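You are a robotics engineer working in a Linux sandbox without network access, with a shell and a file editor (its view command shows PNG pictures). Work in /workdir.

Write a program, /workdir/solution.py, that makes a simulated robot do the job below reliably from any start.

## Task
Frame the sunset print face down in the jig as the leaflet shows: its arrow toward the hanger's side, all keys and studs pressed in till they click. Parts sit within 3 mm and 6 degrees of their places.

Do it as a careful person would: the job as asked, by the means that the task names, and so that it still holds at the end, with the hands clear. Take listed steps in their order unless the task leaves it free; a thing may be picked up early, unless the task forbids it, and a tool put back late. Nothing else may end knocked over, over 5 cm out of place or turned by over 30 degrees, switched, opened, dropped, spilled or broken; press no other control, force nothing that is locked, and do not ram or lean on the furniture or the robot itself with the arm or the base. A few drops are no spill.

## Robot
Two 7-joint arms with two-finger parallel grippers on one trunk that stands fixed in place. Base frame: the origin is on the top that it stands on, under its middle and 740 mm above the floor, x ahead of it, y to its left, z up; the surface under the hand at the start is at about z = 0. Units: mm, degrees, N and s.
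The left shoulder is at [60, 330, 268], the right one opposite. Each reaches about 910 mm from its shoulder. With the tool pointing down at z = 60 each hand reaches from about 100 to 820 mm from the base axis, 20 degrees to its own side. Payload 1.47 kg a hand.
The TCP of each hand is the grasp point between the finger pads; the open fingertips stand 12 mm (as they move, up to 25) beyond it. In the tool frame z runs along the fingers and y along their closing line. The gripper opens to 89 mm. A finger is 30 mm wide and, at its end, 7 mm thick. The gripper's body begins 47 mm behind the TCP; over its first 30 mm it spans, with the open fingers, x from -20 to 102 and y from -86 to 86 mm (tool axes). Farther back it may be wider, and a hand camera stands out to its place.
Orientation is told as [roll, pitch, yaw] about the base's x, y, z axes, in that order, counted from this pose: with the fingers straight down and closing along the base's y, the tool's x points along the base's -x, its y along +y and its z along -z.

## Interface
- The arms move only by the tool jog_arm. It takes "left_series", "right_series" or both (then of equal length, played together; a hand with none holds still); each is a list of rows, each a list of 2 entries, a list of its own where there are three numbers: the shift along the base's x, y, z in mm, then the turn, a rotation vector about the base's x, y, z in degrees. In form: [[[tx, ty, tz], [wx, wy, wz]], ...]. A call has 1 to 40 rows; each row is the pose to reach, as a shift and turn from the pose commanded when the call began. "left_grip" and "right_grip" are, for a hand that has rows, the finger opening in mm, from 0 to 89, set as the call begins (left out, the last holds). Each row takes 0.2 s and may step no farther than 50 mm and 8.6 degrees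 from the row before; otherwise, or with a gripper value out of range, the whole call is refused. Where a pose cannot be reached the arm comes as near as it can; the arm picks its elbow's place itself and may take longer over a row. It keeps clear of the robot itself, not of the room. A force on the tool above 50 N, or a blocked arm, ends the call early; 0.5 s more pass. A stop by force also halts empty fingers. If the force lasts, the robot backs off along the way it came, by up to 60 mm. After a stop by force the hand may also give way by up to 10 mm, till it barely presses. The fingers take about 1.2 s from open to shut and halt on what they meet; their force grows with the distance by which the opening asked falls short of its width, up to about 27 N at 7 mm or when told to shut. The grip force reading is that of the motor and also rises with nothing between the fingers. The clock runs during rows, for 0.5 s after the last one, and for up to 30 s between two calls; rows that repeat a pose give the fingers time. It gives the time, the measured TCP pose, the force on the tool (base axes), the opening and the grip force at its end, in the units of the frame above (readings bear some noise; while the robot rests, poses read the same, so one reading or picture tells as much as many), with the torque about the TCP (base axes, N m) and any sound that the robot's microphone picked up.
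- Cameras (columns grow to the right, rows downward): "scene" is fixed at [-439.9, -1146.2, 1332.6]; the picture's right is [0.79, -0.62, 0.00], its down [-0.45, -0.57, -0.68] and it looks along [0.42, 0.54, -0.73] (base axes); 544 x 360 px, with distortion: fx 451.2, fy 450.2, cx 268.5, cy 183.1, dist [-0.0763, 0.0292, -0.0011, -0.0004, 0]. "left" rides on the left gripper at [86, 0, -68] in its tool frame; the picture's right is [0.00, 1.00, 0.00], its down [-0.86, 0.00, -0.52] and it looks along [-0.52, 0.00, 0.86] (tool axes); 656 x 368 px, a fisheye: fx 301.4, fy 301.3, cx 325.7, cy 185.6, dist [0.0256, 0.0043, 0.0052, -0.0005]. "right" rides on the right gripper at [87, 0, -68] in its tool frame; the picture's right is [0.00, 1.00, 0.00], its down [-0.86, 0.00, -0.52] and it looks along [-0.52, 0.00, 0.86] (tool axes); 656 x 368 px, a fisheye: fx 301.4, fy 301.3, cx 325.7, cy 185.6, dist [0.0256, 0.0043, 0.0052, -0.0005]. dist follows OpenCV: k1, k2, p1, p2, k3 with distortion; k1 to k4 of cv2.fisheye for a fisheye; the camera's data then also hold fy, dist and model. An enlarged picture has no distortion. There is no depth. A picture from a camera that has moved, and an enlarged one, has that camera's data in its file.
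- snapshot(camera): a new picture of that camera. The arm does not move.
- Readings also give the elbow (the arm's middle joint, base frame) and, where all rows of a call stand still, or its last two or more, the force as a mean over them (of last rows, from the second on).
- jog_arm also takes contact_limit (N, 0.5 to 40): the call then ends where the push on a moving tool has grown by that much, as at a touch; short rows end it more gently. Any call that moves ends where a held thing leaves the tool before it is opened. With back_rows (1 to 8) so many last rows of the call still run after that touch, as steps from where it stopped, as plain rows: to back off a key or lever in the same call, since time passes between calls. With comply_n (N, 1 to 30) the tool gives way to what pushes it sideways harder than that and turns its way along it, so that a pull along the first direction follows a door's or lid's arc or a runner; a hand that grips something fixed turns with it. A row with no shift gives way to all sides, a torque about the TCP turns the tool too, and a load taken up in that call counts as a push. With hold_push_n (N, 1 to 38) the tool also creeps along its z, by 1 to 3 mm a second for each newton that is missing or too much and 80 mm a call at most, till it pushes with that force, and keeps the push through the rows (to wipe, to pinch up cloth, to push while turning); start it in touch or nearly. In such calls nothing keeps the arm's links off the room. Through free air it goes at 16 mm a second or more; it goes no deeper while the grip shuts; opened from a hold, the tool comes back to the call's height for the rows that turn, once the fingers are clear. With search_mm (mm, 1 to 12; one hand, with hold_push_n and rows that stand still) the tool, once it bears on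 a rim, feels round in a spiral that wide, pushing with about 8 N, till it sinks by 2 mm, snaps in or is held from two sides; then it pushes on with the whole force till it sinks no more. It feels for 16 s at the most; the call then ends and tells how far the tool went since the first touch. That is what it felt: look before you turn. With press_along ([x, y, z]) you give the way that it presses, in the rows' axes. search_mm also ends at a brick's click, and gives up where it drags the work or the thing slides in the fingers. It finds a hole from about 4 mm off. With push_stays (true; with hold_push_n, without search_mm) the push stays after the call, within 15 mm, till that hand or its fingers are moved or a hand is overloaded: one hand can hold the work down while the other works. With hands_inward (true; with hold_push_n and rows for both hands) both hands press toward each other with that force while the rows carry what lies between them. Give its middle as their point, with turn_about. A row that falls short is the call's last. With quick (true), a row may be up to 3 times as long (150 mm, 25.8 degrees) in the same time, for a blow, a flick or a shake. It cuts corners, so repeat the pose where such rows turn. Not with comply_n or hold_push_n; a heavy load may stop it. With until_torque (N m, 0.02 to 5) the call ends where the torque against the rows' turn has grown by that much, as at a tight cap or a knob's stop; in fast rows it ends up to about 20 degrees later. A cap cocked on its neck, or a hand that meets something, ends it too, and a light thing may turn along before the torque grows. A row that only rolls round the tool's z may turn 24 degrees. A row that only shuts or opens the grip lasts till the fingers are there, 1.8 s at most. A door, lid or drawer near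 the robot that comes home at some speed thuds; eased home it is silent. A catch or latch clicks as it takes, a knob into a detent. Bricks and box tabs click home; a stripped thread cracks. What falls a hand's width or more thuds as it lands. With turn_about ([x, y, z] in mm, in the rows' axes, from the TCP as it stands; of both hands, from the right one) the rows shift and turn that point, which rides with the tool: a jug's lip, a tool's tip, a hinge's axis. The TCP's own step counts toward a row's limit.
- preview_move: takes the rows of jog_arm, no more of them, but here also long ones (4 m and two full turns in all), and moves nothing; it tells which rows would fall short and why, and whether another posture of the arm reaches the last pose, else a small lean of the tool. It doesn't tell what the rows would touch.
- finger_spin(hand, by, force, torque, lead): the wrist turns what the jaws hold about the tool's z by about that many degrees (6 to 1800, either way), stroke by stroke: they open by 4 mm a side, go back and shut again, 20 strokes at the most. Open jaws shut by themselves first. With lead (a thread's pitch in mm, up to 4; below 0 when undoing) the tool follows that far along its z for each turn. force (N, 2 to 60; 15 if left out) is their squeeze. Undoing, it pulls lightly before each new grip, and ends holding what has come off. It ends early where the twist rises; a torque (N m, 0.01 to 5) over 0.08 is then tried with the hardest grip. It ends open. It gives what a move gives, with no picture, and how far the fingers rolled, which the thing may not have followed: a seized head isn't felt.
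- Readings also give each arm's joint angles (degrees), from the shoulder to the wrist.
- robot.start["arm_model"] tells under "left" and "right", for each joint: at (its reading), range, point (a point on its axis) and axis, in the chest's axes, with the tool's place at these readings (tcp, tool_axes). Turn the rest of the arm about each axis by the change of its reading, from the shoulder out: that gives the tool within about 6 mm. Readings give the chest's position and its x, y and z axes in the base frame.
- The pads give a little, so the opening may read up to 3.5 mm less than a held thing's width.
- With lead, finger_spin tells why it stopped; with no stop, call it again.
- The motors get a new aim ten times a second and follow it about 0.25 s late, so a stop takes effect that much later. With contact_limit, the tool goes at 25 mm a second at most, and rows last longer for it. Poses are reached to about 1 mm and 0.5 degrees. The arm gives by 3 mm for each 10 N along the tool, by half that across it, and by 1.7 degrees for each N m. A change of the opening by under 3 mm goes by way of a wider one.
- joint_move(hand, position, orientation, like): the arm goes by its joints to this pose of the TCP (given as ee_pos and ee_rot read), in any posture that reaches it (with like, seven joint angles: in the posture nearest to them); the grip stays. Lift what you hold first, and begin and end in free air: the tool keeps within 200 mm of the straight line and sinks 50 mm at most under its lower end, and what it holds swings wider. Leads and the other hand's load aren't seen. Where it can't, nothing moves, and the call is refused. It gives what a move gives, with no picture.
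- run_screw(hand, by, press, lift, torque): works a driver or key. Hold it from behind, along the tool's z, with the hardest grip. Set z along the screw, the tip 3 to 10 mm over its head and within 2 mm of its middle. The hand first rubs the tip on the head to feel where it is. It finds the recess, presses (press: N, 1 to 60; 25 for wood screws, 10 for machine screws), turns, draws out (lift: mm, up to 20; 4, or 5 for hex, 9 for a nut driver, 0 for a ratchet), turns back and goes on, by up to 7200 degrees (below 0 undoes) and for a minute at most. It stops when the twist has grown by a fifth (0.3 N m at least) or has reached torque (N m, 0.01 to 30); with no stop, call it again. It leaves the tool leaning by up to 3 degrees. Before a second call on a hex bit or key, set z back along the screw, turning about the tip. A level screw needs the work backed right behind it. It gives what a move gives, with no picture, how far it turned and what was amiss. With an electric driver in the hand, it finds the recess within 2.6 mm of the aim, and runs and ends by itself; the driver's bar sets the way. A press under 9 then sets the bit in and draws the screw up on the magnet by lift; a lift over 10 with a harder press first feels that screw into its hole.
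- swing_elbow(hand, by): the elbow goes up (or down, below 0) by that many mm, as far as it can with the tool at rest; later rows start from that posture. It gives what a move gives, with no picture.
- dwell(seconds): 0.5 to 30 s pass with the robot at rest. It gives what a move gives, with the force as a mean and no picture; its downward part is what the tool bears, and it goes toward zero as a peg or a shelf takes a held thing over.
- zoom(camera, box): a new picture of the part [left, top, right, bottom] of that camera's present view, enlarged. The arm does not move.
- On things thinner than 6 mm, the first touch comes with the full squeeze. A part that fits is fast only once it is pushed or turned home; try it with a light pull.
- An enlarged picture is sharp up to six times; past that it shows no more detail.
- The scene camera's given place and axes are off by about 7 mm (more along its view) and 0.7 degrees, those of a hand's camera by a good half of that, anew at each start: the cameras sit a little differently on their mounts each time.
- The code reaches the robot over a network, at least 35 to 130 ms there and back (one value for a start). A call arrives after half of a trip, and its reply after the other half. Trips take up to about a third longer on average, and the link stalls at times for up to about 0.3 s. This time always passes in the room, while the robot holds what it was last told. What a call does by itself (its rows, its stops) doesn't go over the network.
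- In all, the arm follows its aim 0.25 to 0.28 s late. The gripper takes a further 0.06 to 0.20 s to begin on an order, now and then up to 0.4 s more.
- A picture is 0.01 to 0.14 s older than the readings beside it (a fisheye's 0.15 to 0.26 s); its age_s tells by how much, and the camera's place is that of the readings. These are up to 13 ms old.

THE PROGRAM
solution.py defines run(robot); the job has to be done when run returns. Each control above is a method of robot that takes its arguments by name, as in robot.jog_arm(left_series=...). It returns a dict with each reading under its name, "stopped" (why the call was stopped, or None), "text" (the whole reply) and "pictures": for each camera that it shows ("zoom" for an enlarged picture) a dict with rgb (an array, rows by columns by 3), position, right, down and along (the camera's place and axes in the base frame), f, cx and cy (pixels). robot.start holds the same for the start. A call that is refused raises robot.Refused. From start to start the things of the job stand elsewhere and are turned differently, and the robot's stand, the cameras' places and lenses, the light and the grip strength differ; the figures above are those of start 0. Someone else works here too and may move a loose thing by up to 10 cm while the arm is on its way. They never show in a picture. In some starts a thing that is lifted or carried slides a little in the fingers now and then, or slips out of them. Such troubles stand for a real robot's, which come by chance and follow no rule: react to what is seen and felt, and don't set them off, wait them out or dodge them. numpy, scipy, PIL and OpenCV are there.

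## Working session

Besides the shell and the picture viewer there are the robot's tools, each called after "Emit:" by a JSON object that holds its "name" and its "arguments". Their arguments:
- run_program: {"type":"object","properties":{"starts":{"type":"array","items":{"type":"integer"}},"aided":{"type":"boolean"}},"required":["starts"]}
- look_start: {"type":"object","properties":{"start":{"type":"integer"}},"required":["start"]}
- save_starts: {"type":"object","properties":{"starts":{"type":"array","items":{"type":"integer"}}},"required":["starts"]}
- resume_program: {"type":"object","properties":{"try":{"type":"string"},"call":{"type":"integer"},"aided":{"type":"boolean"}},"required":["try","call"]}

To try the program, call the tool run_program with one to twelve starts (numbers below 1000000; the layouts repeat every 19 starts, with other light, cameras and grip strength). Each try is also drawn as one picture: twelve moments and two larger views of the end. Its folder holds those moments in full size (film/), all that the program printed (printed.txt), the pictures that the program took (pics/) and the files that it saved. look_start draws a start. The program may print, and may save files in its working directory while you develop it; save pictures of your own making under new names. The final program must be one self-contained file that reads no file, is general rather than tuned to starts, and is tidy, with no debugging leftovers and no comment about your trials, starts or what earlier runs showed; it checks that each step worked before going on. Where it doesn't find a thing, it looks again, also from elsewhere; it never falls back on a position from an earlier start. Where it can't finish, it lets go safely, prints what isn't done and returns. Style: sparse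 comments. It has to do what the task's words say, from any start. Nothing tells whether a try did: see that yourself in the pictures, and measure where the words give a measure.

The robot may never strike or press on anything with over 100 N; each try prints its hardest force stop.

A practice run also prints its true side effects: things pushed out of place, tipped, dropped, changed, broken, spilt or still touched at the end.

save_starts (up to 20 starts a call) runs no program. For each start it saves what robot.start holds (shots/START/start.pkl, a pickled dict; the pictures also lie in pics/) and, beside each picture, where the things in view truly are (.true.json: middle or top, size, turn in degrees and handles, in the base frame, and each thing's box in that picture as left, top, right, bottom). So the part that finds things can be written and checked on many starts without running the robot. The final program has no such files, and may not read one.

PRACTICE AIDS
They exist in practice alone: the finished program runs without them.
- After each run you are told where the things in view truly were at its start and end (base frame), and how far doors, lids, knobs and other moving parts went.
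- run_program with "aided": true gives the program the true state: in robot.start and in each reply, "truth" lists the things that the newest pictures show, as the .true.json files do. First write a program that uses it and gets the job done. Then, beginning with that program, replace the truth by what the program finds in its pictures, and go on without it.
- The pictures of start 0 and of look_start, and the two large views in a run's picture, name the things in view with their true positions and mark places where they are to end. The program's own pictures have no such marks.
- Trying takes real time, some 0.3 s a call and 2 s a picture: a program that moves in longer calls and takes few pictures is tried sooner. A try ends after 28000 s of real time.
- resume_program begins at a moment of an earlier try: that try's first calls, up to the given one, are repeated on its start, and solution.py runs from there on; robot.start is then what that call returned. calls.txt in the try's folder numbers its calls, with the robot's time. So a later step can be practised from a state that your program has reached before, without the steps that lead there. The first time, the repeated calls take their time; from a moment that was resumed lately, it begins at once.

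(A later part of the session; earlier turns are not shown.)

```bash
cd /workdir; ls runs/025_start182; cat runs/025_start182/printed.txt; tail -n 12 runs/025_start182/calls.txt | cut -c1-260; ls runs/025_start182/pics | tail
```

```text
calls.txt
film
film.png
pics
printed.txt
solution.py
28 62.5 s jog_arm
29 63.8 s joint_move
30 66.7 s jog_arm
31 72.0 s jog_arm
32 72.1 s zoom
33 75.8 s jog_arm
34 75.9 s zoom
35 79.6 s jog_arm
36 79.7 s zoom
37 84.6 s jog_arm
38 87.4 s jog_arm
39 87.5 s zoom
035_zoom.json
035_zoom.png
042_zoom.json
042_zoom.png
044_zoom.json
044_zoom.png
047_zoom.json
047_zoom.png
051_zoom.json
051_zoom.png
```

```bash
cd /workdir && sed -n 520,1010p solution.py
```

```text
}
CHART = np.dstack(np.meshgrid(np.arange(-40, 700, 2.0), np.arange(-580, 700, 2.0), indexing="ij"))


def learn_grey(hand, views):
    """Takes the bluest large surface ahead of the robot, the mat, as this camera's grey."""
    points = prism(CHART[110:270:3, 120:460:3].reshape(-1, 2), MAT_TOP)
    tints = np.vstack([sample(v.tint, v.pixels(points)[None])[0][v.shows(points)] for v in views])
    warmth = tints.sum(1)
    hand.grey = np.median(tints[warmth < np.percentile(warmth, 8) + 0.05], axis=0)


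class Chart:
    """Views as seen from above on one level."""

    def __init__(self, views, z, others):
        points = np.dstack([CHART, np.full(CHART.shape[:2], z)])
        coarse = points[::3, ::3]
        self.views, self.pixels = views, [view.pixels(points) for view in views]
        seen = [np.float32(view.shows(coarse.reshape(-1, 3), others)).reshape(coarse.shape[:2]) for view in views]
        self.seen = np.array([cv2.resize(s, CHART.shape[1::-1]) > 0.99 for s in seen])

    def of(self, image_of):
        images = [sample(image_of(view), uv) for view, uv in zip(self.views, self.pixels)]
        return np.float32((self.seen * images).sum(0) / np.maximum(self.seen.sum(0), 1))


def stamp(points, yaw, half):
    image = np.zeros((2 * half + 1,) * 2, np.float32)
    cells = np.round(apply(pose(yaw=yaw), points)[:, :2] / 2).astype(int) + half
    image[cells[:, 0], cells[:, 1]] = 1
    return image


def best_spots(score_at, yaws, count, z):
    scores = [score_at(yaw) for yaw in yaws]
    top, which = np.max(scores, axis=0), np.argmax(scores, axis=0)
    spots = []
    for _ in range(count):
        i, j = np.unravel_index(top.argmax(), top.shape)
        if top[i, j] > 0.15:
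            spots.append(pose((*CHART[i, j], z), yaws[which[i, j]]))
        cv2.circle(top, (int(j), int(i)), 10, -1, -1)
    return spots


def colour_spots(shape, chart, z, count):
    """Poses at which the colours look most like the shape."""
    maps = [chart.of(lambda view, c=colour: view.mask(c)) for colour, _ in PATCHES[shape]]

    def score_at(yaw):
        score = 0
        for colours, (_, points) in zip(maps, PATCHES[shape]):
            inside = cv2.morphologyEx(stamp(points, yaw, int(shape.radius / 2) + 8), cv2.MORPH_CLOSE, np.ones((2, 2)))
            ring = cv2.dilate(inside, np.ones((13, 13))) - cv2.dilate(inside, np.ones((7, 7)))
            kernel = (inside / inside.sum() - 0.6 * ring / ring.sum()) / len(maps)
            score = score + cv2.filter2D(colours, -1, kernel, borderType=cv2.BORDER_CONSTANT)
        return score

    return best_spots(score_at, range(0, 360, 4), count, z)


def find_mat(views):
    grey = Chart(views, MAT_TOP, [(STAND, pose())]).of(lambda view: view.mask("mat")) > 0.5
    grey = cv2.morphologyEx(np.uint8(grey), cv2.MORPH_CLOSE, np.ones((3, 3)))
    grey = cv2.morphologyEx(grey, cv2.MORPH_OPEN, np.ones((5, 5)))
    blobs = sorted(cv2.findContours(grey, cv2.RETR_EXTERNAL, cv2.CHAIN_APPROX_NONE)[0], key=cv2.contourArea)
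    if not blobs:
        raise Trouble("the mat was not seen")
    corners = cv2.boxPoints(cv2.minAreaRect(np.float32(CHART[blobs[-1][:, 0, 1], blobs[-1][:, 0, 0]])))
    T = pose((*corners.mean(0), 0), (heading(corners[1] - corners[0]) + 45) % 90 - 45)
    spare = (175, 350) - apply(inv(T), prism(corners, 0)).max(0)[:2]
    T, share = seek(MAT, [T] + [T @ pose((*spare * corner, 0)) for corner in CORNERS], views, 0.6, reach=12)
    if share < 0.2:
        raise Trouble("the mat was not seen")
    return T


def find_jig(views, others):
    for guess in colour_spots(JIG, Chart(views, JIG_TOP + 7, others), JIG_TOP, 3):
        T, share = fit(JIG, guess, views, reach=6, others=others)
        if share > 0.2 and coloured(JIG, T, views) > 0.5:
            return T
    raise Trouble("the jig was not seen")


def coloured(shape, T, views, others=()):
    """The share of the shape's seen surface that has its colour; glass shows it only from the side."""
    shares = [1.0]
    for colour, points in PATCHES[shape]:
        points = apply(T, points[::3])
        hits = np.concatenate([sample(v.mask(colour), v.pixels(points)[None])[0][v.shows(points, others)]
                               for v in views])
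        shares.append(hits.mean() * (2 if shape is PANE else 1) if len(hits) > 5 else 0.0)
    return min(shares)


def silhouette(view, things, corner, size, zoom=1.0):
    image = np.zeros(size, np.uint8)
    for shape, T in things:
        for solid in shape.solids:
            uv = np.clip((view.pixels(apply(T, solid.corners)) - corner) * zoom, -3000, 3000)
            cv2.fillConvexPoly(image, cv2.convexHull(np.int32(uv * 16)), 1, shift=4)
    return image > 0


def walnut_overlap(rail, T, views, others):
    """How well a rail's silhouette matches the walnut round it that no other rail explains."""
    both, either, size = 0, 1, (260, 260)
    for view in views:
        zoom = 1 / view.scale(T[:3, 3])
        corner = view.pixels(T[:3, 3]) - 130 / zoom
        uv = np.dstack(np.meshgrid(*map(np.arange, size))) / zoom + corner
        drawn = silhouette(view, [(rail, T)], corner, size, zoom)
        known = silhouette(view, [pair for pair in others if pair[0] in RAILS] + view.blockers, corner, size, zoom)
        near = (cv2.dilate(np.uint8(drawn), disc(17)) > cv2.dilate(np.uint8(known), disc(5))) & view.holds(uv)
        walnut = sample(view.only("walnut").rgb, uv)[..., 0] > 50
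        both += (near & drawn & walnut).sum()
        either += (near & (drawn | walnut)).sum() + 0.02 * (drawn & known).sum()
    return both / either


HULLS = {rail: Shape(rail.name, [rail.corners], smooth=[rail.corners]) for rail in RAILS}


def toppled_poses(rail, guess, floor, views, others):
    """The poses near a guess that best explain a rail's silhouettes."""
    outlines, poses = [view.only("walnut") for view in views], []
    for turn, roll in itertools.product((0, 180), (0, 45, 90, 135, 180, -45)):
        T = resting_on(rail, guess @ pose(yaw=turn, roll=roll), floor)
        for reach, slack in ((14, (20, 20, 10, 1, 1, 20)), (6, FREE)):
            T, _ = fit(HULLS[rail], T, outlines, slack, reach, others)
        poses.append(T)
    return sorted(poses, key=lambda T: -walnut_overlap(rail, T, views, others))[:3]


class Glint:
    """The brass that one view shows round a point."""

    def __init__(self, view, point):
        self.view = view
        self.zoom = 2.5 / view.scale(point)
        self.corner = view.pixels(point) - 60 / self.zoom
        uv = np.dstack(np.meshgrid(np.arange(120), np.arange(120))) / self.zoom + self.corner
        self.open = ~self.drawn(view.blockers) & view.holds(uv)
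        brass = cv2.morphologyEx(np.uint8(sample(view.mask("brass"), uv) > 0.5), cv2.MORPH_OPEN, np.ones((2, 2)))
        blobs = cv2.findContours(brass, cv2.RETR_EXTERNAL, cv2.CHAIN_APPROX_SIMPLE)[0]
        blobs = [b for b in blobs if cv2.pointPolygonTest(b, (60, 60), True) > -20]
        self.brass = (cv2.drawContours(brass * 0, blobs, -1, 1, -1) > 0) & self.open

    def drawn(self, things):
        return silhouette(self.view, things, self.corner, (120, 120), self.zoom)

    def overlap(self, shape, T):
        drawn = self.drawn([(shape, T)]) & self.open
        return (drawn & self.brass).sum() / max((drawn | self.brass).sum(), 1)

    def offset(self, shape, T):
        """Pixels from the shape's silhouette to the brass."""
        drawn = self.drawn([(shape, T)]) & self.open
        if not drawn.any() or not self.brass.any():
            return np.zeros(2)
        return (np.argwhere(self.brass).mean(0) - np.argwhere(drawn).mean(0))[::-1] / self.zoom

    def centred(self, shape, T):
        uv = self.view.pixels(T[:3, 3]) + self.offset(shape, T)
        return shifted(T, self.view.on_level(uv, T[2, 3]) - T[:3, 3])


def brass_spots(view):
    """Pixels in the middle of brass blobs of about a key's or stud's size."""
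    brass = cv2.morphologyEx(np.uint8(view.mask("brass")), cv2.MORPH_OPEN, np.ones((3, 3)))
    spots = []
    for blob in cv2.findContours(brass, cv2.RETR_EXTERNAL, cv2.CHAIN_APPROX_NONE)[0]:
        inside = np.float32(np.argwhere(cv2.drawContours(brass * 0, [blob], -1, 1, -1))[:, ::-1])
        area = len(inside) / view.scale(view.on_level(inside.mean(0), 15)) ** 2
        if blob.min() < 2 or (blob.max((0, 1)) > np.array(brass.shape[::-1]) - 3).any():
            continue
        if 120 < area < 680:
            spots.append(inside.mean(0))
        elif 680 <= area < 1300:
            side = (inside - inside.mean(0)) @ np.linalg.eigh(np.cov(inside.T))[1][:, 1] > 0
            spots += [inside[side].mean(0), inside[~side].mean(0)]
    return spots


RESTING = ([(KEY, pose(yaw=a, pitch=p, roll=r)) for a in range(0, 180, 15) for p, r in ((0, 0), (0, 90), (90, 0))]
           + [(STUD, pose()), (STUD, pose(pitch=180))] + [(STUD, pose(yaw=a, pitch=90)) for a in range(0, 360, 20)])
LEANING = ([(KEY, pose(yaw=a, pitch=p, roll=r)) for a in range(0, 180, 20) for p in (-40, -20, 0, 20, 40)
            for r in range(-80, 100, 20)]
           + [(STUD, pose(yaw=a, pitch=p)) for a in range(0, 360, 24) for p in (25, 50, 70, 115, 145)])


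def resting_on(shape, T, z):
    return raised(T, z - apply(T, shape.corners)[:, 2].min())


def fit_brass(shape, guess, glints, slack, others=(), reach=1.5):
    """Fits a key or stud; the score counts both its edges and its silhouette."""
    T, share = fit(shape, guess, [g.view for g in glints], slack, reach, others)
    overlap = np.mean([g.overlap(shape, T) for g in glints])
    return 0.5 * share + 0.5 * np.clip((overlap - 0.65) / 0.28, -1, 1), shape, T


def identify_brass(view, uv, views, ground, others=()):
    """Score, shape and pose of the key or stud at a pixel. ground gives the height of what lies under a point."""
    floor = ground(view.on_level(uv, 15))
    floor = ground(view.on_level(uv, floor + 9))
    point = view.on_level(uv, floor + 9)
    floors = {round(float(ground(point + (x, y, 0)))) for x in (-14, 0, 14) for y in (-14, 0, 14)}
    views = [view] + [v for v in views if v is not view and v.shows(point + block(-9, 9, -9, 9, 0, 5), others).all()]
    glints = [Glint(v, point) for v in views[:3]]

    def best(guesses, count, slack):
        guesses = [(shape, glints[0].centred(shape, T)) for shape, T in guesses]
        guesses.sort(key=lambda g: -sum(glint.overlap(*g) for glint in glints))
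        return max((fit_brass(*g, glints, slack, others) for g in guesses[:count]), key=lambda f: f[0])

    found = best([(s, resting_on(s, shifted(T, point), z)) for s, T in RESTING for z in floors], 5, LYING)
    if found[0] < (0.85 if len(floors) > 1 else 0.6):
        guesses = [(s, resting_on(s, shifted(T, point), min(floors))) for s, T in LEANING]
        propped = best(guesses, 8, (5, 5, 2, 15, 15, 15))
        if propped[0] > found[0] + 0.08:
            return propped
    return found


# ---------------------------------------------------------------- the hands

PLAIN = [40, -45, -35, 126, -25, 95, 25]  # a posture from which an arm can fold up close to its base


class Hand:
    def __init__(self, robot, side):
        self.robot, self.side, self.sign = robot, side, 1 if side == "left" else -1
        self.shoulder = np.array([60.0, 330 * self.sign, 0])
        self.clicked = False
        self.read(robot.start)
        self.aim, self.asked = self.tool, self.opening
        self.lens = robot.start["pictures"][side]
        self.mount = inv(self.tool) @ camera_pose(self.lens)
        self.grey = None

    def read(self, reply):
        roll, pitch, yaw = reply[f"{self.side}_ee_rot"]
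        self.tool = pose(reply[f"{self.side}_ee_pos"], yaw, pitch, roll) @ DOWN
        self.opening, self.force = reply[f"{self.side}_opening"], np.array(reply[f"{self.side}_force"])
        joints = reply[f"{self.side}_joint angles"]
        self.wrist, self.elbow = self.sign * joints[6], reply[f"{self.side}_elbow"][2]
        self.askew = max(abs(joints[2] - PLAIN[2]), abs(joints[0]) - 60, abs(joints[4]) - 60)
        self.text = reply["text"]
        self.clicked |= "heard" in self.text and ("snap" in self.text or "click" in self.text)

    def rows(self, poses):
        rows, turn = [], np.zeros(3)
        for step in (between(self.aim, T) for T in poses):
            turn = min(step[3:], step[3:] - 360 * unit(step[3:]), key=lambda v, last=turn: norm(v - last))
            rows.append([step[:3].tolist(), turn.tolist()])
        return rows

    def play(self, poses, grip=None, **options):
        """Runs through the poses and tells whether the hand came to the last one."""
        if grip is not None and grip != self.asked:
            options[f"{self.side}_grip"] = self.asked = float(grip)
        while poses:
            part = list(itertools.takewhile(lambda T: norm(between(self.aim, T)[3:]) < 150, poses[:40]))
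            reply = self.robot.jog_arm(**{f"{self.side}_series": self.rows(part)}, **options)
            self.read(reply)
            move = between(self.aim, part[-1])[:3]
            self.aim, poses = part[-1], poses[len(part):]
            options.pop(f"{self.side}_grip", None)
            miss = between(self.aim, self.tool)
            if "row's line" in self.text:
                self.aim = shifted(self.aim, unit(move) * (unit(move) @ miss[:3]))
                return False
            if reply["stopped"] or norm(miss) > 7:
                self.aim = self.tool
                if "left the tool" in self.text:
                    raise Slip("a part slipped out of the fingers")
                return False
        return True

    def learn(self, gain):
        """Takes part of what the resting hand is off by as a lasting offset of its aim."""
        miss = between(self.aim, self.tool)
        self.aim = nudged(self.aim, np.r_[gain * miss[:3], (norm(miss[3:]) > 0.55) * 0.7 * miss[3:]])

    def twist(self, T):
        """How far the wrist is turned from the middle of its range at a pose."""
        return wrap(tool_angles(T)[0] - heading(T[:3, 3] - self.shoulder) - 180)

    def strain(self, T):
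        """How awkward a pose near the table is for this arm."""
        wrist = apply(T, WRIST)
        own, other = (norm((wrist - self.shoulder * (1, side, 1))[:2]) for side in (1, -1))
        stretch = np.hypot(own - 76, wrist[2] - 268)
        if own < 165 or stretch > 600 or other < 125 or abs(self.twist(T)) > 168:
            return np.inf
        return max(0, 215 - own, 215 - other) / 9 + max(0, stretch - 480) / 45 + (self.twist(T) / 125) ** 4

    def way(self, A, B, step=42.0):
        """Poses from A to B that keep off the arm's own base and within the wrist's range."""
        ends = np.array([T[:3, 3] - self.shoulder for T in (A, B)])
        angles = np.array([[self.twist(T), *tool_angles(T)[1:]] for T in (A, B)])
        if A is self.aim:
            angles[0, 0] = self.wrist + wrap(angles[0, 0] - self.wrist)
        nearest = min(230, *norm(ends[:, :2], axis=1))
        for count in itertools.count(1 + int(max(norm(ends[1] - ends[0]) / step, norm(between(A, B)[3:]) / 8))):
            poses = [A]
            for t in np.arange(1, count + 1) / count:
                p, (twist, pitch, roll) = (1 - t, t) @ ends, (1 - t, t) @ angles
                p[:2] *= max(1.0, nearest / norm(p[:2]))
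                poses.append(pose(p + self.shoulder, twist + heading(p) + 180, pitch, roll) @ DOWN)
            steps = np.array([between(*pair) for pair in zip(poses, poses[1:])])
            if norm(steps[:, :3], axis=1).max() < 49 and norm(steps[:, 3:], axis=1).max() < 8:
                return poses[1:]

    def legs(self, stops, step=42.0):
        return [self.way(*pair, step) for pair in zip([self.aim, *stops], stops)]

    def reaches(self, stops):
        poses = [T for leg in self.legs(stops) for T in leg[::-4][::-1]]
        try:
            reply = self.robot.preview_move(**{f"{self.side}_series": self.rows(poses)})
        except self.robot.Refused:
            return False
        return "fall short" not in reply["text"]

    def go(self, *stops, grip=None, step=42.0, rest=2):
        poses = [T for leg in self.legs(stops, step) for T in leg + leg[-1:]][:-1]
        last = between(stops[-1], ([self.aim] + poses)[-2])
        easing = [nudged(stops[-1], last * share) for share in (0.3, 0.08, 0.02) if rest]
        poses[-1:] = easing + [stops[-1]] * (1 + rest)
        if not self.play(poses, grip):
            raise Trouble(f"the {self.side} hand was held up on its way")

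    def unwind(self, stops):
        """Goes by the stops to free air and takes a plain posture there."""
        self.play([T for leg in self.legs(stops) for T in leg])
        if self.tool[2, 3] > stops[-1][2, 3] - 80:
            self.read(self.robot.joint_move(hand=self.side, position=stops[-1][:3, 3].tolist(),
                                            orientation=tool_angles(stops[-1])[::-1].tolist(), like=PLAIN))
            self.aim = self.tool

    def lift_elbow(self):
        if self.elbow < 420:
            self.read(self.robot.swing_elbow(hand=self.side, by=520 - self.elbow))

    def line(self, target, step):
        move = between(self.aim, target)
        count = 1 + int(max(norm(move[:3]) / step, norm(move[3:]) / 5))
        return [nudged(self.aim, move * k / count) for k in range(1, count + 1)]

    def settle(self, target, tolerance=0.4):
        """Corrects the hand's place in free air till it reads within the tolerance."""
        for attempt in range(12):
            if not self.play(self.line(target, 5)):
                raise Trouble(f"the {self.side} hand was held up")
            if norm(between(self.tool, target)[:3] * (1, 1, 0.4)) < tolerance + 0.025 * attempt or self.force[2] > 7:
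                return
            self.learn(0.35)

    def rise(self, height):
        self.play([raised(self.aim, z) for z in (3, 6, *np.linspace(12, height, 3), height)])
        if norm(between(self.aim, self.tool)) > 2.5:
            self.learn(1.0)

    def feel(self, target, limit, step=3.0):
        """Goes straight to a pose and tells whether it came there without a touch."""
        return self.play(self.line(target, step), contact_limit=limit)

    def grip(self, opening):
        self.play([self.aim], opening)

    def zoom(self, box):
        picture = self.robot.zoom(camera=self.side, box=[int(v) for v in box])["pictures"]["zoom"]
        return View(picture, self)

    def look(self, points):
        """A picture that takes in the points as far as it can."""
        q = apply(inv(self.tool @ self.mount), points)
        angle = np.arctan2(norm(q[:, :2], axis=1), q[:, 2])[:, None]
        radius = self.lens["f"] * angle * (1 + self.lens["dist"][0] * angle ** 2)
        uv = unit(q[:, :2]) * radius + (self.lens["cx"], self.lens["cy"])
        size = np.array(self.lens["rgb"].shape[1::-1])
        half = int(np.clip(np.ptp(uv, axis=0).max() / 2 + 6, 30, size[1] / 2))
        middle = np.int32(np.clip((uv.min(0) + uv.max(0)) / 2, half, size - half))
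        return self.zoom([*(middle - half), *(middle + half)])

    def viewpoint(self, point, distance, twist, pitch=0.0):
        T = pose(yaw=heading(point - self.shoulder) + 180 + twist, pitch=pitch) @ DOWN
        return shifted(T, point - apply(T, self.mount[:3, 3] + distance * unit(np.array([-0.4, 0, 1]))))


# ---------------------------------------------------------------- what lies where

class Relief:
    """The heights of things over the table, in cells of 1 mm."""
    CORNER, SIZE = np.array([-300, -850]), np.array([1200, 1700])

    def __init__(self, things):
        self.sharp = np.zeros(self.SIZE, np.float32)
        for shape, T in things:
            for solid in shape.solids:
                rim = self.cells(apply(T, solid.corners))
                low = rim.min(0)
                inside = np.zeros(np.ptp(rim, axis=0) + 1, np.uint8)
                cells = np.argwhere(cv2.fillConvexPoly(inside, cv2.convexHull((rim - low)[:, ::-1].copy()), 1)) + low
                planes = solid.planes @ inv(T)
                planes = planes[planes[:, 2] > 0.2]
                top = (-((cells + self.CORNER) @ planes[:, :2].T + planes[:, 3]) / planes[:, 2]).min(1)
                self.sharp[tuple(cells.T)] = np.maximum(self.sharp[tuple(cells.T)], top)
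        self.wide = cv2.dilate(self.sharp, disc(5))

    def cells(self, points):
        return np.int32(np.clip(points[..., :2] - self.CORNER + 0.5, 0, self.SIZE - 1))

    def height(self, points):
        return self.sharp[tuple(np.moveaxis(self.cells(points), -1, 0))]

    def lift(self, points):
        """How far a cloud of points has to rise to be clear of everything."""
        return (self.wide[tuple(np.moveaxis(self.cells(points), -1, 0))] - points[..., 2]).max(-1)

    def rest(self, shape, T):
        """How a rail or sheet comes to lie at the place and heading of T."""
        sole = SOLES[shape]
        flat = pose(apply(T, sole[0] * (0, 0, 1)) * (1, 1, 0), heading(T[:3, 0]))
        plane = np.column_stack([sole[:, :2], np.ones(len(sole))])
        a, b, z = linprog((0, 0, 1), -plane, -self.height(apply(flat, sole)), bounds=[(-1, 1), (-1, 1), (0, None)]).x
        return flat @ pose((0, 0, z - sole[0, 2] * norm((a, b, 1))), 0, *np.degrees(np.arctan((-a, b))))


SOLES = {shape: patch(None, shape.corners[:, 2].min(), cv2.convexHull(np.float32(shape.corners[:, :2]))[:, 0])[1]
         for shape in RAILS + SHEETS}
SOLES[MOUNT] = SOLES[MOUNT][(abs(SOLES[MOUNT][:, :2]) > (67, 17)).any(1)]


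class Thing:
    def __init__(self, shape, T, sure=True):
        self.shape, self.T, self.sure = shape, T, sure
        self.failures = 0

    @property
    def place(self):
        return self.T[:3, 3]


def showing(views, shape, T, others, least=0.3):
    """The three views that show the most of a thing."""
    if shape in SOLES:
        points = apply(T, prism(SOLES[shape][::9, :2], shape.corners[:, 2].max()))
    else:
        points = T[:3, 3] + prism(circle(0, 0, 13, 8), 7)
    shares = [view.shows(points, others).mean() for view in views]
    return [views[k] for k in np.argsort(shares)[::-1][:3] if shares[k] > least]


def locate(shape, guess, views, relief, others):
    """Score and pose of a rail or sheet that lies about where guessed."""
    views = showing(views, shape, relief.rest(shape, guess), others)
    if not views:
        return 0.0, guess

    def rated(T, share):
        if shape in SHEETS:
            return share * min(1.0, coloured(shape, T, views, others) / 0.7), T
        plain = 0.85 if tilt(T) > 130 else 1.0  # the underside has fewer edges to match
        return share * plain * np.interp(walnut_overlap(shape, T, views, others), (0.5, 0.85, 0.95), (0, 1, 1.15)), T

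    def refined(rough):
        free, free_share = fit(shape, rough, views, FREE, 4, others)
        T, share = fit(shape, relief.rest(shape, rough), views, others=others)
        free_share -= -0.02 if tilt(T) > 1 else 0.15 if share < 0.6 else 1
        return rated(free, free_share) if free_share > share else rated(T, share)

    offsets = [(0, y, 0) for y in (0, 3, -3, 6, -6, 9, -9)] + [(8, 0, 0), (-8, 0, 0)]
    guesses = [relief.rest(shape, guess @ pose(d)) for d in offsets]
    found = [refined(seek(shape, guesses, views, 0.7, reach=5, others=others)[0])]
    if shape in SHEETS and found[0][0] < 0.8:
        for reach in (14, 14, 8):
            guess, _ = fit(shape, guess, [view.only(PATCHES[shape][0][0]) for view in views], (30,) * 6, reach, others)
        found.append(refined(guess))
    if shape in RAILS and found[0][0] < 0.8 and walnut_overlap(shape, found[0][1], views, others) > 0.35:
        poses = toppled_poses(shape, guess, relief.height(guess[:3, 3]), views, others)
        found += [refined(T) if tilt(T) < 8 else rated(*fit(shape, T, views, FREE, 2, others)) for T in poses]
    return max(found, key=lambda pair: pair[0])


def recheck(thing, views, others):
    """Score and pose of a thing that should still lie as it did."""
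```

```bash
cd /workdir && sed -n 1010,1480p solution.py
```

```text
    """Score and pose of a thing that should still lie as it did."""
    slack = (*LYING[:5], 0.05) if thing.shape is STUD and abs(thing.T[2, 2]) > 0.99 else LYING
    if thing.shape in SOLES:
        T, share = fit(thing.shape, thing.T, views, slack, others=others)
        return share * min(1.0, coloured(thing.shape, T, views, others) / 0.6), T
    score, _, T = fit_brass(thing.shape, thing.T, [Glint(view, thing.place) for view in views], slack, others, 2.5)
    return score, T


class Bench:
    """What is known of the mat, the jig, the parts fitted in it and the loose ones."""

    def __init__(self, views):
        self.mat, self.fitted, self.loose = find_mat(views), [], []
        self.jig = self.mat @ pose(yaw=-90)
        self.find_jig(views)

    def tall(self):
        return [(STAND, pose()), (LEAFLET, self.mat)]

    def parts(self, *without):
        return ([(shape, self.jig @ slot) for shape, slot in self.fitted]
                + [(thing.shape, thing.T) for thing in self.loose if thing not in without])

    def things(self, *without):
        return [*self.tall(), (MAT, self.mat), (JIG, self.jig), *self.parts(*without)]

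    def opaque(self, *without):
        return [(shape, T) for shape, T in self.things(*without) if shape is not PANE]

    def open_slots(self, shape):
        return [slot for slot in SLOTS[shape] if not any(slot is taken for _, taken in self.fitted)]

    def lying(self, shape):
        return [thing for thing in self.loose if thing.shape is shape]

    def find_jig(self, views):
        T = find_jig(views, self.tall())
        T = T if T[:3, 0] @ self.jig[:3, 0] > 0 else T @ pose(yaw=180)
        if norm(between(self.jig, T)) > 3:
            self.jig = T

    def jig_as_seen(self, view, framed):
        """The jig's pose in a close view; once it holds the frame, that counts."""
        def but(shapes):
            return [(shape, T) for shape, T in self.opaque() if shape not in shapes]

        slack = (*LYING[:5], 1)
        T, share = fit(JIG, self.jig, [view], slack, others=but([JIG]))
        if framed:
            return seek(FRAME, [T, self.jig], [view], 0.95, slack=slack, reach=1.2, others=but(RAILS))
        return T, share

    def find_flat(self, shape, views):
        """Rails or sheets of a kind that the views show, the likeliest first."""
        def known(T):
            return shape in RAILS and any(
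                other in RAILS and other.gap(apply(inv(place), [T[:3, 3]]) * (1, 1, 0))[0] < 1
                and abs(T[:3, 0] @ place[:3, 0]) > 0.995 and abs(apply(inv(place), T[:3, 3])[1]) < 8
                for other, place in self.things())

        def better_than(least):
            for score, T in sorted(found, key=lambda pair: -pair[0]):
                if score > least and not known(T):
                    yield Thing(shape, T, score > 0.6 and tilt(T) < 1 and norm(between(T, relief.rest(shape, T))) < 1.5)

        relief, found = Relief(self.things()), []
        for guess in (self.mat @ raised(rest, 3) for rest in RESTS if shape in SHEETS):
            if coloured(shape, guess, views) > 0.15:
                score, T = locate(shape, guess, views, relief, self.opaque())
                found.append((score, T))
                if score > 0.55 and norm(between(guess, T)) < 3:
                    yield Thing(shape, T)
        levels, count = ((12, 26, 40), 3) if shape in SHEETS else ((25, 50), 8)
        spots = [colour_spots(shape, Chart(views, z, self.tall()), z, count) for z in levels]
        for guesses in itertools.zip_longest(*spots):
            found += [locate(shape, T, views, relief, self.opaque())
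                      for T in guesses if T is not None and not known(T)]
            yield from better_than(0.72)
        yield from better_than(0.45)

    def find_brass(self, views):
        """Keys and studs that the views show."""
        relief = Relief(self.things())
        spots = [(view, uv) for view in views for uv in brass_spots(view)]
        for view, uv in sorted(spots, key=lambda spot: norm(spot[0].on_level(spot[1], 15) - spot[0].camera[:3, 3])):
            golden = [(shape, T, 0) for shape, T in self.parts() if shape in (KEY, STUD)] + [(LEAFLET, self.mat, 20)]
            golden += [(HANGER, T, 0) for shape, T in self.parts() if shape is BACKING]
            known = any(shape.hides(apply(inv(T), [view.on_level(uv, z)]), apply(inv(T), view.camera[:3, 3]), 3)
                        for shape, T, z in golden)
            if not known and norm(view.on_level(uv, 0)) < 850:
                score, shape, T = identify_brass(view, uv, views, relief.height, self.opaque())
                if score > 0.35:
                    gap = apply(T, shape.corners)[:, 2].min() - relief.height(T[:3, 3])
                    yield Thing(shape, T, tilt(T) < 1 and abs(gap) < 2)

    def review(self, views, held=None):
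        """Forgets the loose parts that the views show to be gone, and looks for all that are missing."""
        for thing in list(self.loose):
            seen = showing(views, thing.shape, thing.T, self.opaque(thing), 0.7)
            if seen:
                score, T = recheck(thing, seen, self.opaque(thing))
                if score < 0.4 or norm(between(thing.T, T)[:3]) > 2:
                    self.loose.remove(thing)
        missing = {shape: len(self.open_slots(shape)) - len(self.lying(shape)) - (shape is held) for shape in SLOTS}
        count = len(self.loose)
        for shape in SHEETS[::-1] + RAILS:
            for thing in itertools.islice(self.find_flat(shape, views), max(0, missing[shape])):
                self.loose.append(thing)
        if max(missing[KEY], missing[STUD]) > 0:
            for thing in self.find_brass(views):
                self.loose.append(thing)
        return self.loose[count:]

    def free_spots(self, without):
        """The roomiest places on the mat."""
        relief = Relief(self.things(without))
        room = cv2.distanceTransform(np.uint8(abs(relief.sharp - MAT_TOP) < 1.5), cv2.DIST_L2, 5)
        room = np.minimum(room, cv2.distanceTransform(np.uint8(relief.sharp < 60), cv2.DIST_L2, 5) / 3)
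        spots = []
        for _ in range(3):
            i, j = np.unravel_index(room.argmax(), room.shape)
            spots.append((*(relief.CORNER + (i, j)), 0))
            cv2.circle(room, (int(j), int(i)), 60, 0, -1)
        return spots


# ---------------------------------------------------------------- planning grips and ways

# A way to take a part: frames whose y is the closing line, the width between the pads, points of the gripped face,
# the share of them that a pad should cover, places along the part, and shifts of the pad's lowest corner from there.
Jaws = namedtuple("Jaws", "frames width face cover places shifts cost")
# Where a part may be let go, from how far above at most, and the slot that this is for.
Goal = namedtuple("Goal", "T fall cost slot")
Plan = namedtuple("Plan", "cost hand grip width margin goal")


def grid(xs, zs):
    return np.array([(x, 0, z) for x in xs for z in zs], float)


def face(xs, z0, z1):
    return grid(xs, np.linspace(z0, z1, 15)[1::2])


def turned(*angles):
    return [pose(yaw=angle) for angle in angles]


def rail_jaws(half, cover, places):
    """A rail may lie on its face, on its side or on its back."""
    side, shifts = face(range(-half, half + 1, 2), -4, 9), grid([0], range(-1, 6))
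    return [Jaws([pose((0, y, 0), roll=-roll) @ T for T in ACROSS], width, side, cover, places, shifts, 0)
            for roll, y, width in ((0, 0, 26), (90, 0, 18), (180, 2.5, 31))]


ACROSS = turned(0, 180)
ANYWHERE = grid(np.arange(-15, 16, 1.5), np.arange(-24, 7, 1.2))
JAWS = {
    LONG_RAIL: rail_jaws(75, 0.14, (0, 18, -18, 36, -36, 52, -52)),
    SHORT_RAIL: rail_jaws(28, 0.37, (0, 9, -9, 22, -22)),
    KEY: [Jaws(turned(90, 270), 22, face(range(-6, 7, 2), -6.4, 6.4), 0.5, (0,), ANYWHERE, 0),
          Jaws(ACROSS, 12.6, face((-11, 11), -6.4, 6.4), 0.5, (0,), ANYWHERE, 2.5),
          Jaws([pose(roll=90) @ T for T in ACROSS], 13, face(range(-10, 11, 2), -5, 5), 0.5, (0,), ANYWHERE, 0)],
    STUD: [Jaws(turned(*range(0, 360, 30)), 21.6, face((0,), -3.5, 3.5), 0.78, (0,), ANYWHERE, 0)],
    **{sheet: [Jaws(ACROSS, 56.4, face(range(-78, 79, 2), sheet.corners[:, 2].min(), 0), 0.19,
                    (0, 20, -20, 40, -40, 55, -55), grid([0], np.arange(-10, 0, 0.25)), 0)] for sheet in SHEETS},
}


def cloud(x0, x1, y0, y1, z0, z1, step):
    """Points on the front and the two x sides of a block in the tool's frame."""
    axes = [np.linspace(a, b, 2 + int((b - a) / step)) for a, b in ((x0, x1), (y0, y1), (z0, z1))]
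    points = np.stack(np.meshgrid(*axes), -1).reshape(-1, 3)
    return points[np.isin(points[:, 0], (x0, x1)) | (points[:, 2] == z1)]


@functools.cache
def finger_cloud(width, margin):
    """The room that the fingers take as each closes by the margin on a width."""
    inner, outer = width / 2, width / 2 + margin
    side = np.vstack([cloud(-15, 15, inner, outer + 7, -38, 0, 4.5), cloud(-9, 9, outer + 10, outer + 13, -38, -12, 5)])
    return np.vstack([side, side * (1, -1, 1)]) + (0, 0, finger_reach(width))


@functools.cache
def hand_cloud(width, margin):
    outer, tip = width / 2 + margin, finger_reach(width)
    return np.vstack([finger_cloud(width, margin),
                      cloud(-16, 16, -outer - 22, outer + 22, tip - 55, tip - 38, 9),
                      cloud(-22, 22, -outer - 45, outer + 45, -77, tip - 55, 10),
                      cloud(20, 106, -34, 34, -105, -50, 10),
                      cloud(-45, 45, -52, 52, -170, -75, 12),
                      cloud(-50, 50, -50, 50, -290, -170, 25)])


def leaning(T):
    """What a tool's lean costs; toward its camera it can lean least."""
    away, sideways = np.degrees(np.arcsin(np.clip(T[2, :2], -1, 1)))
    if T[2, 2] > 0 or not -30 < away < 66 or abs(sideways) > 36:
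        return np.inf
    return (tilt(T @ DOWN) / 15) ** 1.5


def grips(thing, relief):
    """For each attitude of the tool on a thing: the shifts from there at which the fingers have room."""
    for jaws in JAWS[thing.shape]:
        for frame, lean, place in itertools.product(jaws.frames, range(-180, 180, 9), jaws.places):
            attitude = pose((place, 0, 15 * abs(np.sin(np.radians(lean)))), pitch=lean) @ DOWN
            grip = frame @ attitude @ pose((0, 0, -finger_reach(jaws.width)))
            tool = thing.T @ grip
            if leaning(tool) == np.inf or (thing.shape in SOLES and abs(lean) > 36):
                continue
            shifts = jaws.shifts @ attitude[:3, :3]
            on_pad = apply(inv(attitude), jaws.face) - shifts[:, None]
            inside = np.minimum(15 - abs(on_pad[..., 0]), -on_pad[..., 2])
            cover = np.clip(inside / 4 + 0.5, 0, 1).mean(1) / jaws.cover
            costs = jaws.cost + leaning(tool) + 10 * np.maximum(0, 1 - cover) + 0.07 * abs(on_pad[..., 0].mean(1))
            firm = cover > (0.35 if thing.shape in RAILS else 0.6)
            shifts, costs, margins = shifts[firm], costs[firm], np.array([8, 5, 2.5])
            lifts = np.array([relief.lift(apply(tool, finger_cloud(jaws.width, m) + shifts[:, None])) for m in margins])
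            tight = np.where(lifts < 0.3, np.maximum(0, lifts + 1.5), np.inf) + [[0], [0.6], [2]]
            free = tight.min(0) < np.inf
            if free.any():
                yield grip, jaws.width, shifts[free], (costs + tight.min(0))[free], margins[tight.argmin(0)][free]


def slot_goals(shape, slots, jig):
    """Sheets go in with one end first."""
    goals = []
    for slot in slots:
        if shape in SHEETS:
            thickness = np.ptp(shape.corners[:, 2])
            dips = [pose((78 * end, 0, RAIL_TOP - 3), pitch=8 * end) @ pose((-78 * end, 0, thickness))
                    for end in (1, -1)]
            poses = [turn @ dip for turn in (ACROSS if shape in (PANE, MOUNT) else ACROSS[:1]) for dip in dips]
        elif shape is KEY:
            poses = [slot @ pose(yaw=turn, roll=roll) for turn in (0, 180) for roll in (0, 180)]
        else:
            poses = [slot @ pose(yaw=turn) for turn in (range(0, 360, 90) if shape is STUD else (0,))]
        goals += [Goal(jig @ T, 1.2 if shape in SHEETS else 3 if shape in RAILS else 7.8, 0, slot) for T in poses]
    return goals


# Attitudes in which a part may be put down on the mat, each with a cost for what it leaves to be done.
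PUT_DOWN = {
    **{rail: [(pose(roll=roll), 0) for roll in (0, 90, 180)] for rail in RAILS},
    **{sheet: [(pose(), 0)] for sheet in SHEETS},
    KEY: [(pose(pitch=pitch, roll=roll + flip), cost) for flip in (0, 180)
          for pitch, roll, cost in ((0, 0, 0), (15, 0, 2), (-15, 0, 2), (0, 15, 2), (0, -15, 2), (0, 90, 20))],
    STUD: [(pose(pitch=pitch) @ pose(yaw=turn), cost) for turn in range(0, 360, 30)
           for pitch, cost in ((35, 1), (51, 0), (90, 20))],
}


def room_on_mat(shape, attitude):
    """What has to be free under a part, and beside a rail that is still to be rolled over."""
    if shape in SOLES:
        return np.vstack([SOLES[shape] * (1.05, 1.2, 0) + (0, y, MAT_TOP) for y in (0, min(18, tilt(attitude)))])
    return apply(resting_on(shape, attitude, MAT_TOP), shape.corners)


def mat_goals(shape, grip, spots, relief):
    goals = []
    for attitude, cost in PUT_DOWN[shape]:
        if abs((attitude @ grip)[2, 1]) < 0.15 and leaning(attitude @ grip) < np.inf:
            room = room_on_mat(shape, attitude)
            for (rank, spot), yaw in itertools.product(enumerate(spots), range(0, 360, 45)):
                if relief.lift(apply(pose(spot, yaw), room)) < 1:
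                    goals.append(Goal(pose(spot, yaw) @ resting_on(shape, attitude, MAT_TOP), 9, 9 + cost + rank, None))
    return goals


def release_height(goal, grip, width, relief, shifts=np.zeros((1, 3))):
    """How far above a goal the fingers have room to open."""
    return np.maximum(0.3, relief.lift(apply(goal.T @ grip, finger_cloud(width, 4.5) + shifts[:, None])) + 0.8)


def placing_costs(goal, grip, width, relief, shifts=np.zeros((1, 3))):
    cost = goal.cost + (1.0 if goal.slot is None else 1.5) * leaning(goal.T @ grip)
    if cost == np.inf:
        return np.full(len(shifts), cost)
    up = release_height(goal, grip, width, relief, shifts)
    return np.where(up < goal.fall, cost + 0.4 * up, np.inf)


def plans(thing, hands, relief, goals_for):
    """Ways to take a thing and to bring it to a goal, the easiest first."""
    found = []
    for attitude, width, shifts, costs, margins in grips(thing, relief):
        able = [hand for hand in hands if hand.strain(thing.T @ attitude) < np.inf]
        for goal in goals_for(attitude) if able else ():
            total = costs + placing_costs(goal, attitude, width, relief, shifts)
            k = total.argmin()
            grip = attitude @ pose(shifts[k])
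            tools = thing.T @ grip, raised(goal.T, goal.fall) @ grip
            if total[k] < np.inf and all(relief.lift(apply(T, hand_cloud(width, margin))) < 0.4
                                         for T, margin in zip(tools, (margins[k], 4.5))):
                for hand in able:
                    cost = total[k] + sum(map(hand.strain, tools)) + 1.5 * hands.index(hand)
                    found.append(Plan(cost, hand, grip, width, margins[k], goal))
    return sorted((plan for plan in found if plan.cost < np.inf), key=lambda plan: plan.cost)


def sliding_ways(thing, relief, fixed):
    """Ways for shut fingertips to push a thing clear of its neighbours, the best first."""
    body = apply(thing.T, np.vstack([thing.shape.corners, thing.shape.edge_points[0]]))
    around = np.vstack([body, along(loop(thing.shape.box(thing.T, 12)[:4, :2], 0), 1)[0]])
    ways = []
    turns = range(0, 360, 90 if thing.shape in SOLES else 30)
    for turn, skew, aside, length in itertools.product(turns, (0, 7, -7), (0, 10, -10), (30, 70, 120, 180)):
        frame = pose(thing.place * (1, 1, 0), heading(thing.T[:3, 0]) + turn + skew) @ pose((aside, 0, 0))
        band = apply(inv(frame), body)
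        band = band[abs(band[:, 0]) < 15]
        rear = band[:, 1].min()
        start, steps = frame @ pose((0, rear - 10, 0)), np.outer(range(0, length, 4), frame[:3, 1])
        level = relief.lift(apply(start @ FINGERTIPS, finger_cloud(0, 0)) + steps[:, None]).max()
        climb = (fixed.height(body + steps[2:, None]) - body[:, 2]).max()
        if level < band[band[:, 1] < rear + 20, 2].max() - 1 and climb < 7:
            cost = abs(relief.height(around + steps[-1]) - MAT_TOP).mean() + 0.004 * length + 0.05 * norm((skew, aside))
            ways.append((cost, [shifted(start, step + (0, 0, level + 0.3)) for step in steps]))
    return [way for _, way in sorted(ways, key=lambda pair: pair[0])]


def rolling_ways(rail, relief):
    """The way for shut fingertips to roll a toppled rail over its lower edge, if there is room to fall."""
    frame = pose(rail.place * (1, 1, 0), heading(rail.T[:3, 1] + 2 * rail.T[:3, 2]) + 90)
    _, y, z = apply(inv(frame) @ rail.T, rail.shape.corners).T
    edge = y[z < z.min() + 3].max()
    frame = frame @ pose((0, edge, z.min()))
    if relief.lift(apply(frame, SOLES[rail.shape] + (0, 15, 9))) > 5:
        return []
    tip = np.array([0, y.min() + 5 - edge, np.ptp(z) - 12])
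    turns = np.linspace(0, np.degrees(np.arctan2(tip[1], tip[2])) - 14, 14)
    points = [tip - (0, back, 0) for back in (16, 12, 8, 5, 2)] + [apply(pose(roll=turn), tip) for turn in turns]
    return [[frame @ pose(point + (x, 0, 0), roll=30) for point in points] for x in (0, 20, -20)]


def route(hand, A, B, relief, points):
    """Stops from A to B on which the points, given in the tool's frame, pass over everything."""
    def pulled(T, by):
        inward = np.array([290 - T[0, 3], np.clip(T[1, 3], -200, 200) - T[1, 3], 0])
        return [shifted(T, unit(inward) * by)] if by else []

    def level_for(T):
        placed = apply(T, points)
        return T[2, 3] + max(relief.lift(placed), 30 - placed[:, 2].min(), 270 - apply(T, WRIST)[2]) + 13

    options = []
    for first, last in sorted(itertools.product((0, 70, 140), repeat=2), key=sum):
        stops = [A, *pulled(A, first), *pulled(B, last), B]
        poses = [A] + [T for pair in zip(stops, stops[1:]) for T in hand.way(*pair, 15)]
        level = max(map(level_for, poses))
        cramped = sum(hand.strain(T) == np.inf for T in poses)
        options.append((level + 0.2 * (first + last) + 20 * cramped, level, stops))
        if not cramped and level < max(level_for(A), level_for(B)) + 25:
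            break
    _, level, stops = min(options, key=lambda option: option[0])
    return [raised(T, max(0, level - T[2, 3])) for T in stops] + [B]


def approach(tool):
    """Poses over a grip: to look from, and to come down from between the fingers."""
    out = unit((0, 0, 1) - tool[:3, 1] * tool[2, 1])
    return shifted(tool, out * 20 + (0, 0, 25)), shifted(tool, out * 20)


def squared(held, planned):
    """A measured pose in the hand, with the gripped faces flat on the pads as planned."""
    limits = np.array([9, 0.4, 9, 0, 20, 0])
    return nudged(planned, np.clip(between(planned, held), -limits, limits))


def laden(shape, held, width):
    levels = shape.corners[:, 2]
    body = prism(SOLES[shape][::4, :2], levels.min(), levels.max()) if shape in SOLES else shape.corners
    return np.vstack([hand_cloud(width, 0), apply(held, body)])


# ---------------------------------------------------------------- the job

def sits_in(thing, slot):
    """Whether a part is so nearly in its slot that a fingertip can do the rest."""
    T = inv(slot) @ thing.T
    aside, above, turn = norm(T[:2, 3]), T[2, 3], abs(heading(T[:3, 0]))
    if thing.shape in RAILS:
        return aside < 2.5 and abs(above) < 5 and turn < 2
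    if thing.shape in (KEY, PANE, MOUNT):
        turn = min(turn, 180 - turn)
    if thing.shape in SHEETS:
        x, y = abs(T[:2, 3])
        return above < 16 and turn < 4 and ((x < 60 and y < 6) or (x < 6 and y < 20))
    return aside < 3 and above < 9 and abs(T[2, 2]) > 0.9 and (turn < 12 or thing.shape is STUD)


def hover_height(shape):
    return 26 if shape in RAILS else 16 if shape in SHEETS else 22


class Job:
    def __init__(self, robot):
        self.robot = robot
        self.hand, self.idle = Hand(robot, "left"), Hand(robot, "right")
        self.bench = self.jammed = None
        self.load = self.held = self.width = self.first_sight = None
        self.surveys = self.dead_ends = 0
        self.failed, self.pushed = [], []

    # ------------------------------------------------------------ getting about

    def room_taken(self, opening=0):
        if self.load:
            return laden(self.load.shape, self.held, self.width)
        return hand_cloud(20, 5 * np.ceil(max(opening, self.hand.opening, 20) / 10) - 10)

    def route_to(self, T, opening=0):
        relief = Relief(self.bench.things() if self.bench else [])
        return route(self.hand, self.hand.aim, T, relief, self.room_taken(opening))

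    def travel(self, T, **options):
        """A hand that leans far comes down only once its elbow is up."""
        stops, step = self.route_to(T, options.get("grip", 0)), 30 if self.load else 42
        if tilt(T @ DOWN) > 31:
            self.hand.go(*stops[:-1], step=step, rest=0)
            self.hand.lift_elbow()
            stops = [T]
        self.hand.go(*stops, step=step, **options)

    def unwind(self, beyond):
        if self.hand.askew > beyond:
            self.hand.unwind(self.route_to(pose((340, 330 * self.hand.sign, 370), 180) @ DOWN))

    def park(self):
        self.unwind(45)
        self.travel(pose((230, 580 * self.hand.sign, 280), 180 + 30 * self.hand.sign) @ DOWN, rest=0)

    def use(self, hand):
        if hand is not self.hand:
            self.park()
            self.hand, self.idle = hand, self.hand

    # ------------------------------------------------------------ looking

    def overview(self):
        """Pictures of the whole table from both hands, from other places each time."""
        if self.surveys == 6:
            raise Lost("it was not found on the table")
        dx, dy, turn = ((0, 0, 0), (-25, 60, 12), (20, -60, -12))[self.surveys % 3]
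        self.surveys += 1
        views = []
        for hand in (self.hand, self.idle):
            self.use(hand)
            for x, z, pitch in ((430, 360, 7), (290, 340, 0)):
                self.travel(pose((x + dx, (200 + dy) * hand.sign, z), 180 + turn * hand.sign, pitch) @ DOWN, grip=89)
                views += [hand.zoom(box) for box in ((110, 0, 346, 236), (306, 0, 542, 236))]
            if not self.bench:
                learn_grey(hand, views[-4:])
        return views

    def calibrate(self):
        hand, jig, views = self.hand, self.bench.jig, []
        corners = apply(jig, prism(rectangle(-92, 92, -45, 45), 45))
        corner = min(corners, key=lambda p: norm(p - hand.shoulder - (200, 0, 0)))
        stands = [pose(jig[:3, 3] + (-40, y * hand.sign, 210), 180) for y in (150, -150)]
        stands += [pose(corner, heading(corner - hand.shoulder) + 180 + twist) for twist in (-88, 88)]
        for T in stands:
            out = (T[:3, 3] - hand.shoulder) * (1, 1, 0)
            self.travel(shifted(T, unit(out) * min(0, 610 - norm(out))) @ DOWN)
            views.append(hand.look(JIG.box(jig, 8)))
        mount, jig, share = calibrate(hand, jig, views)
        if share < 0.6:
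```

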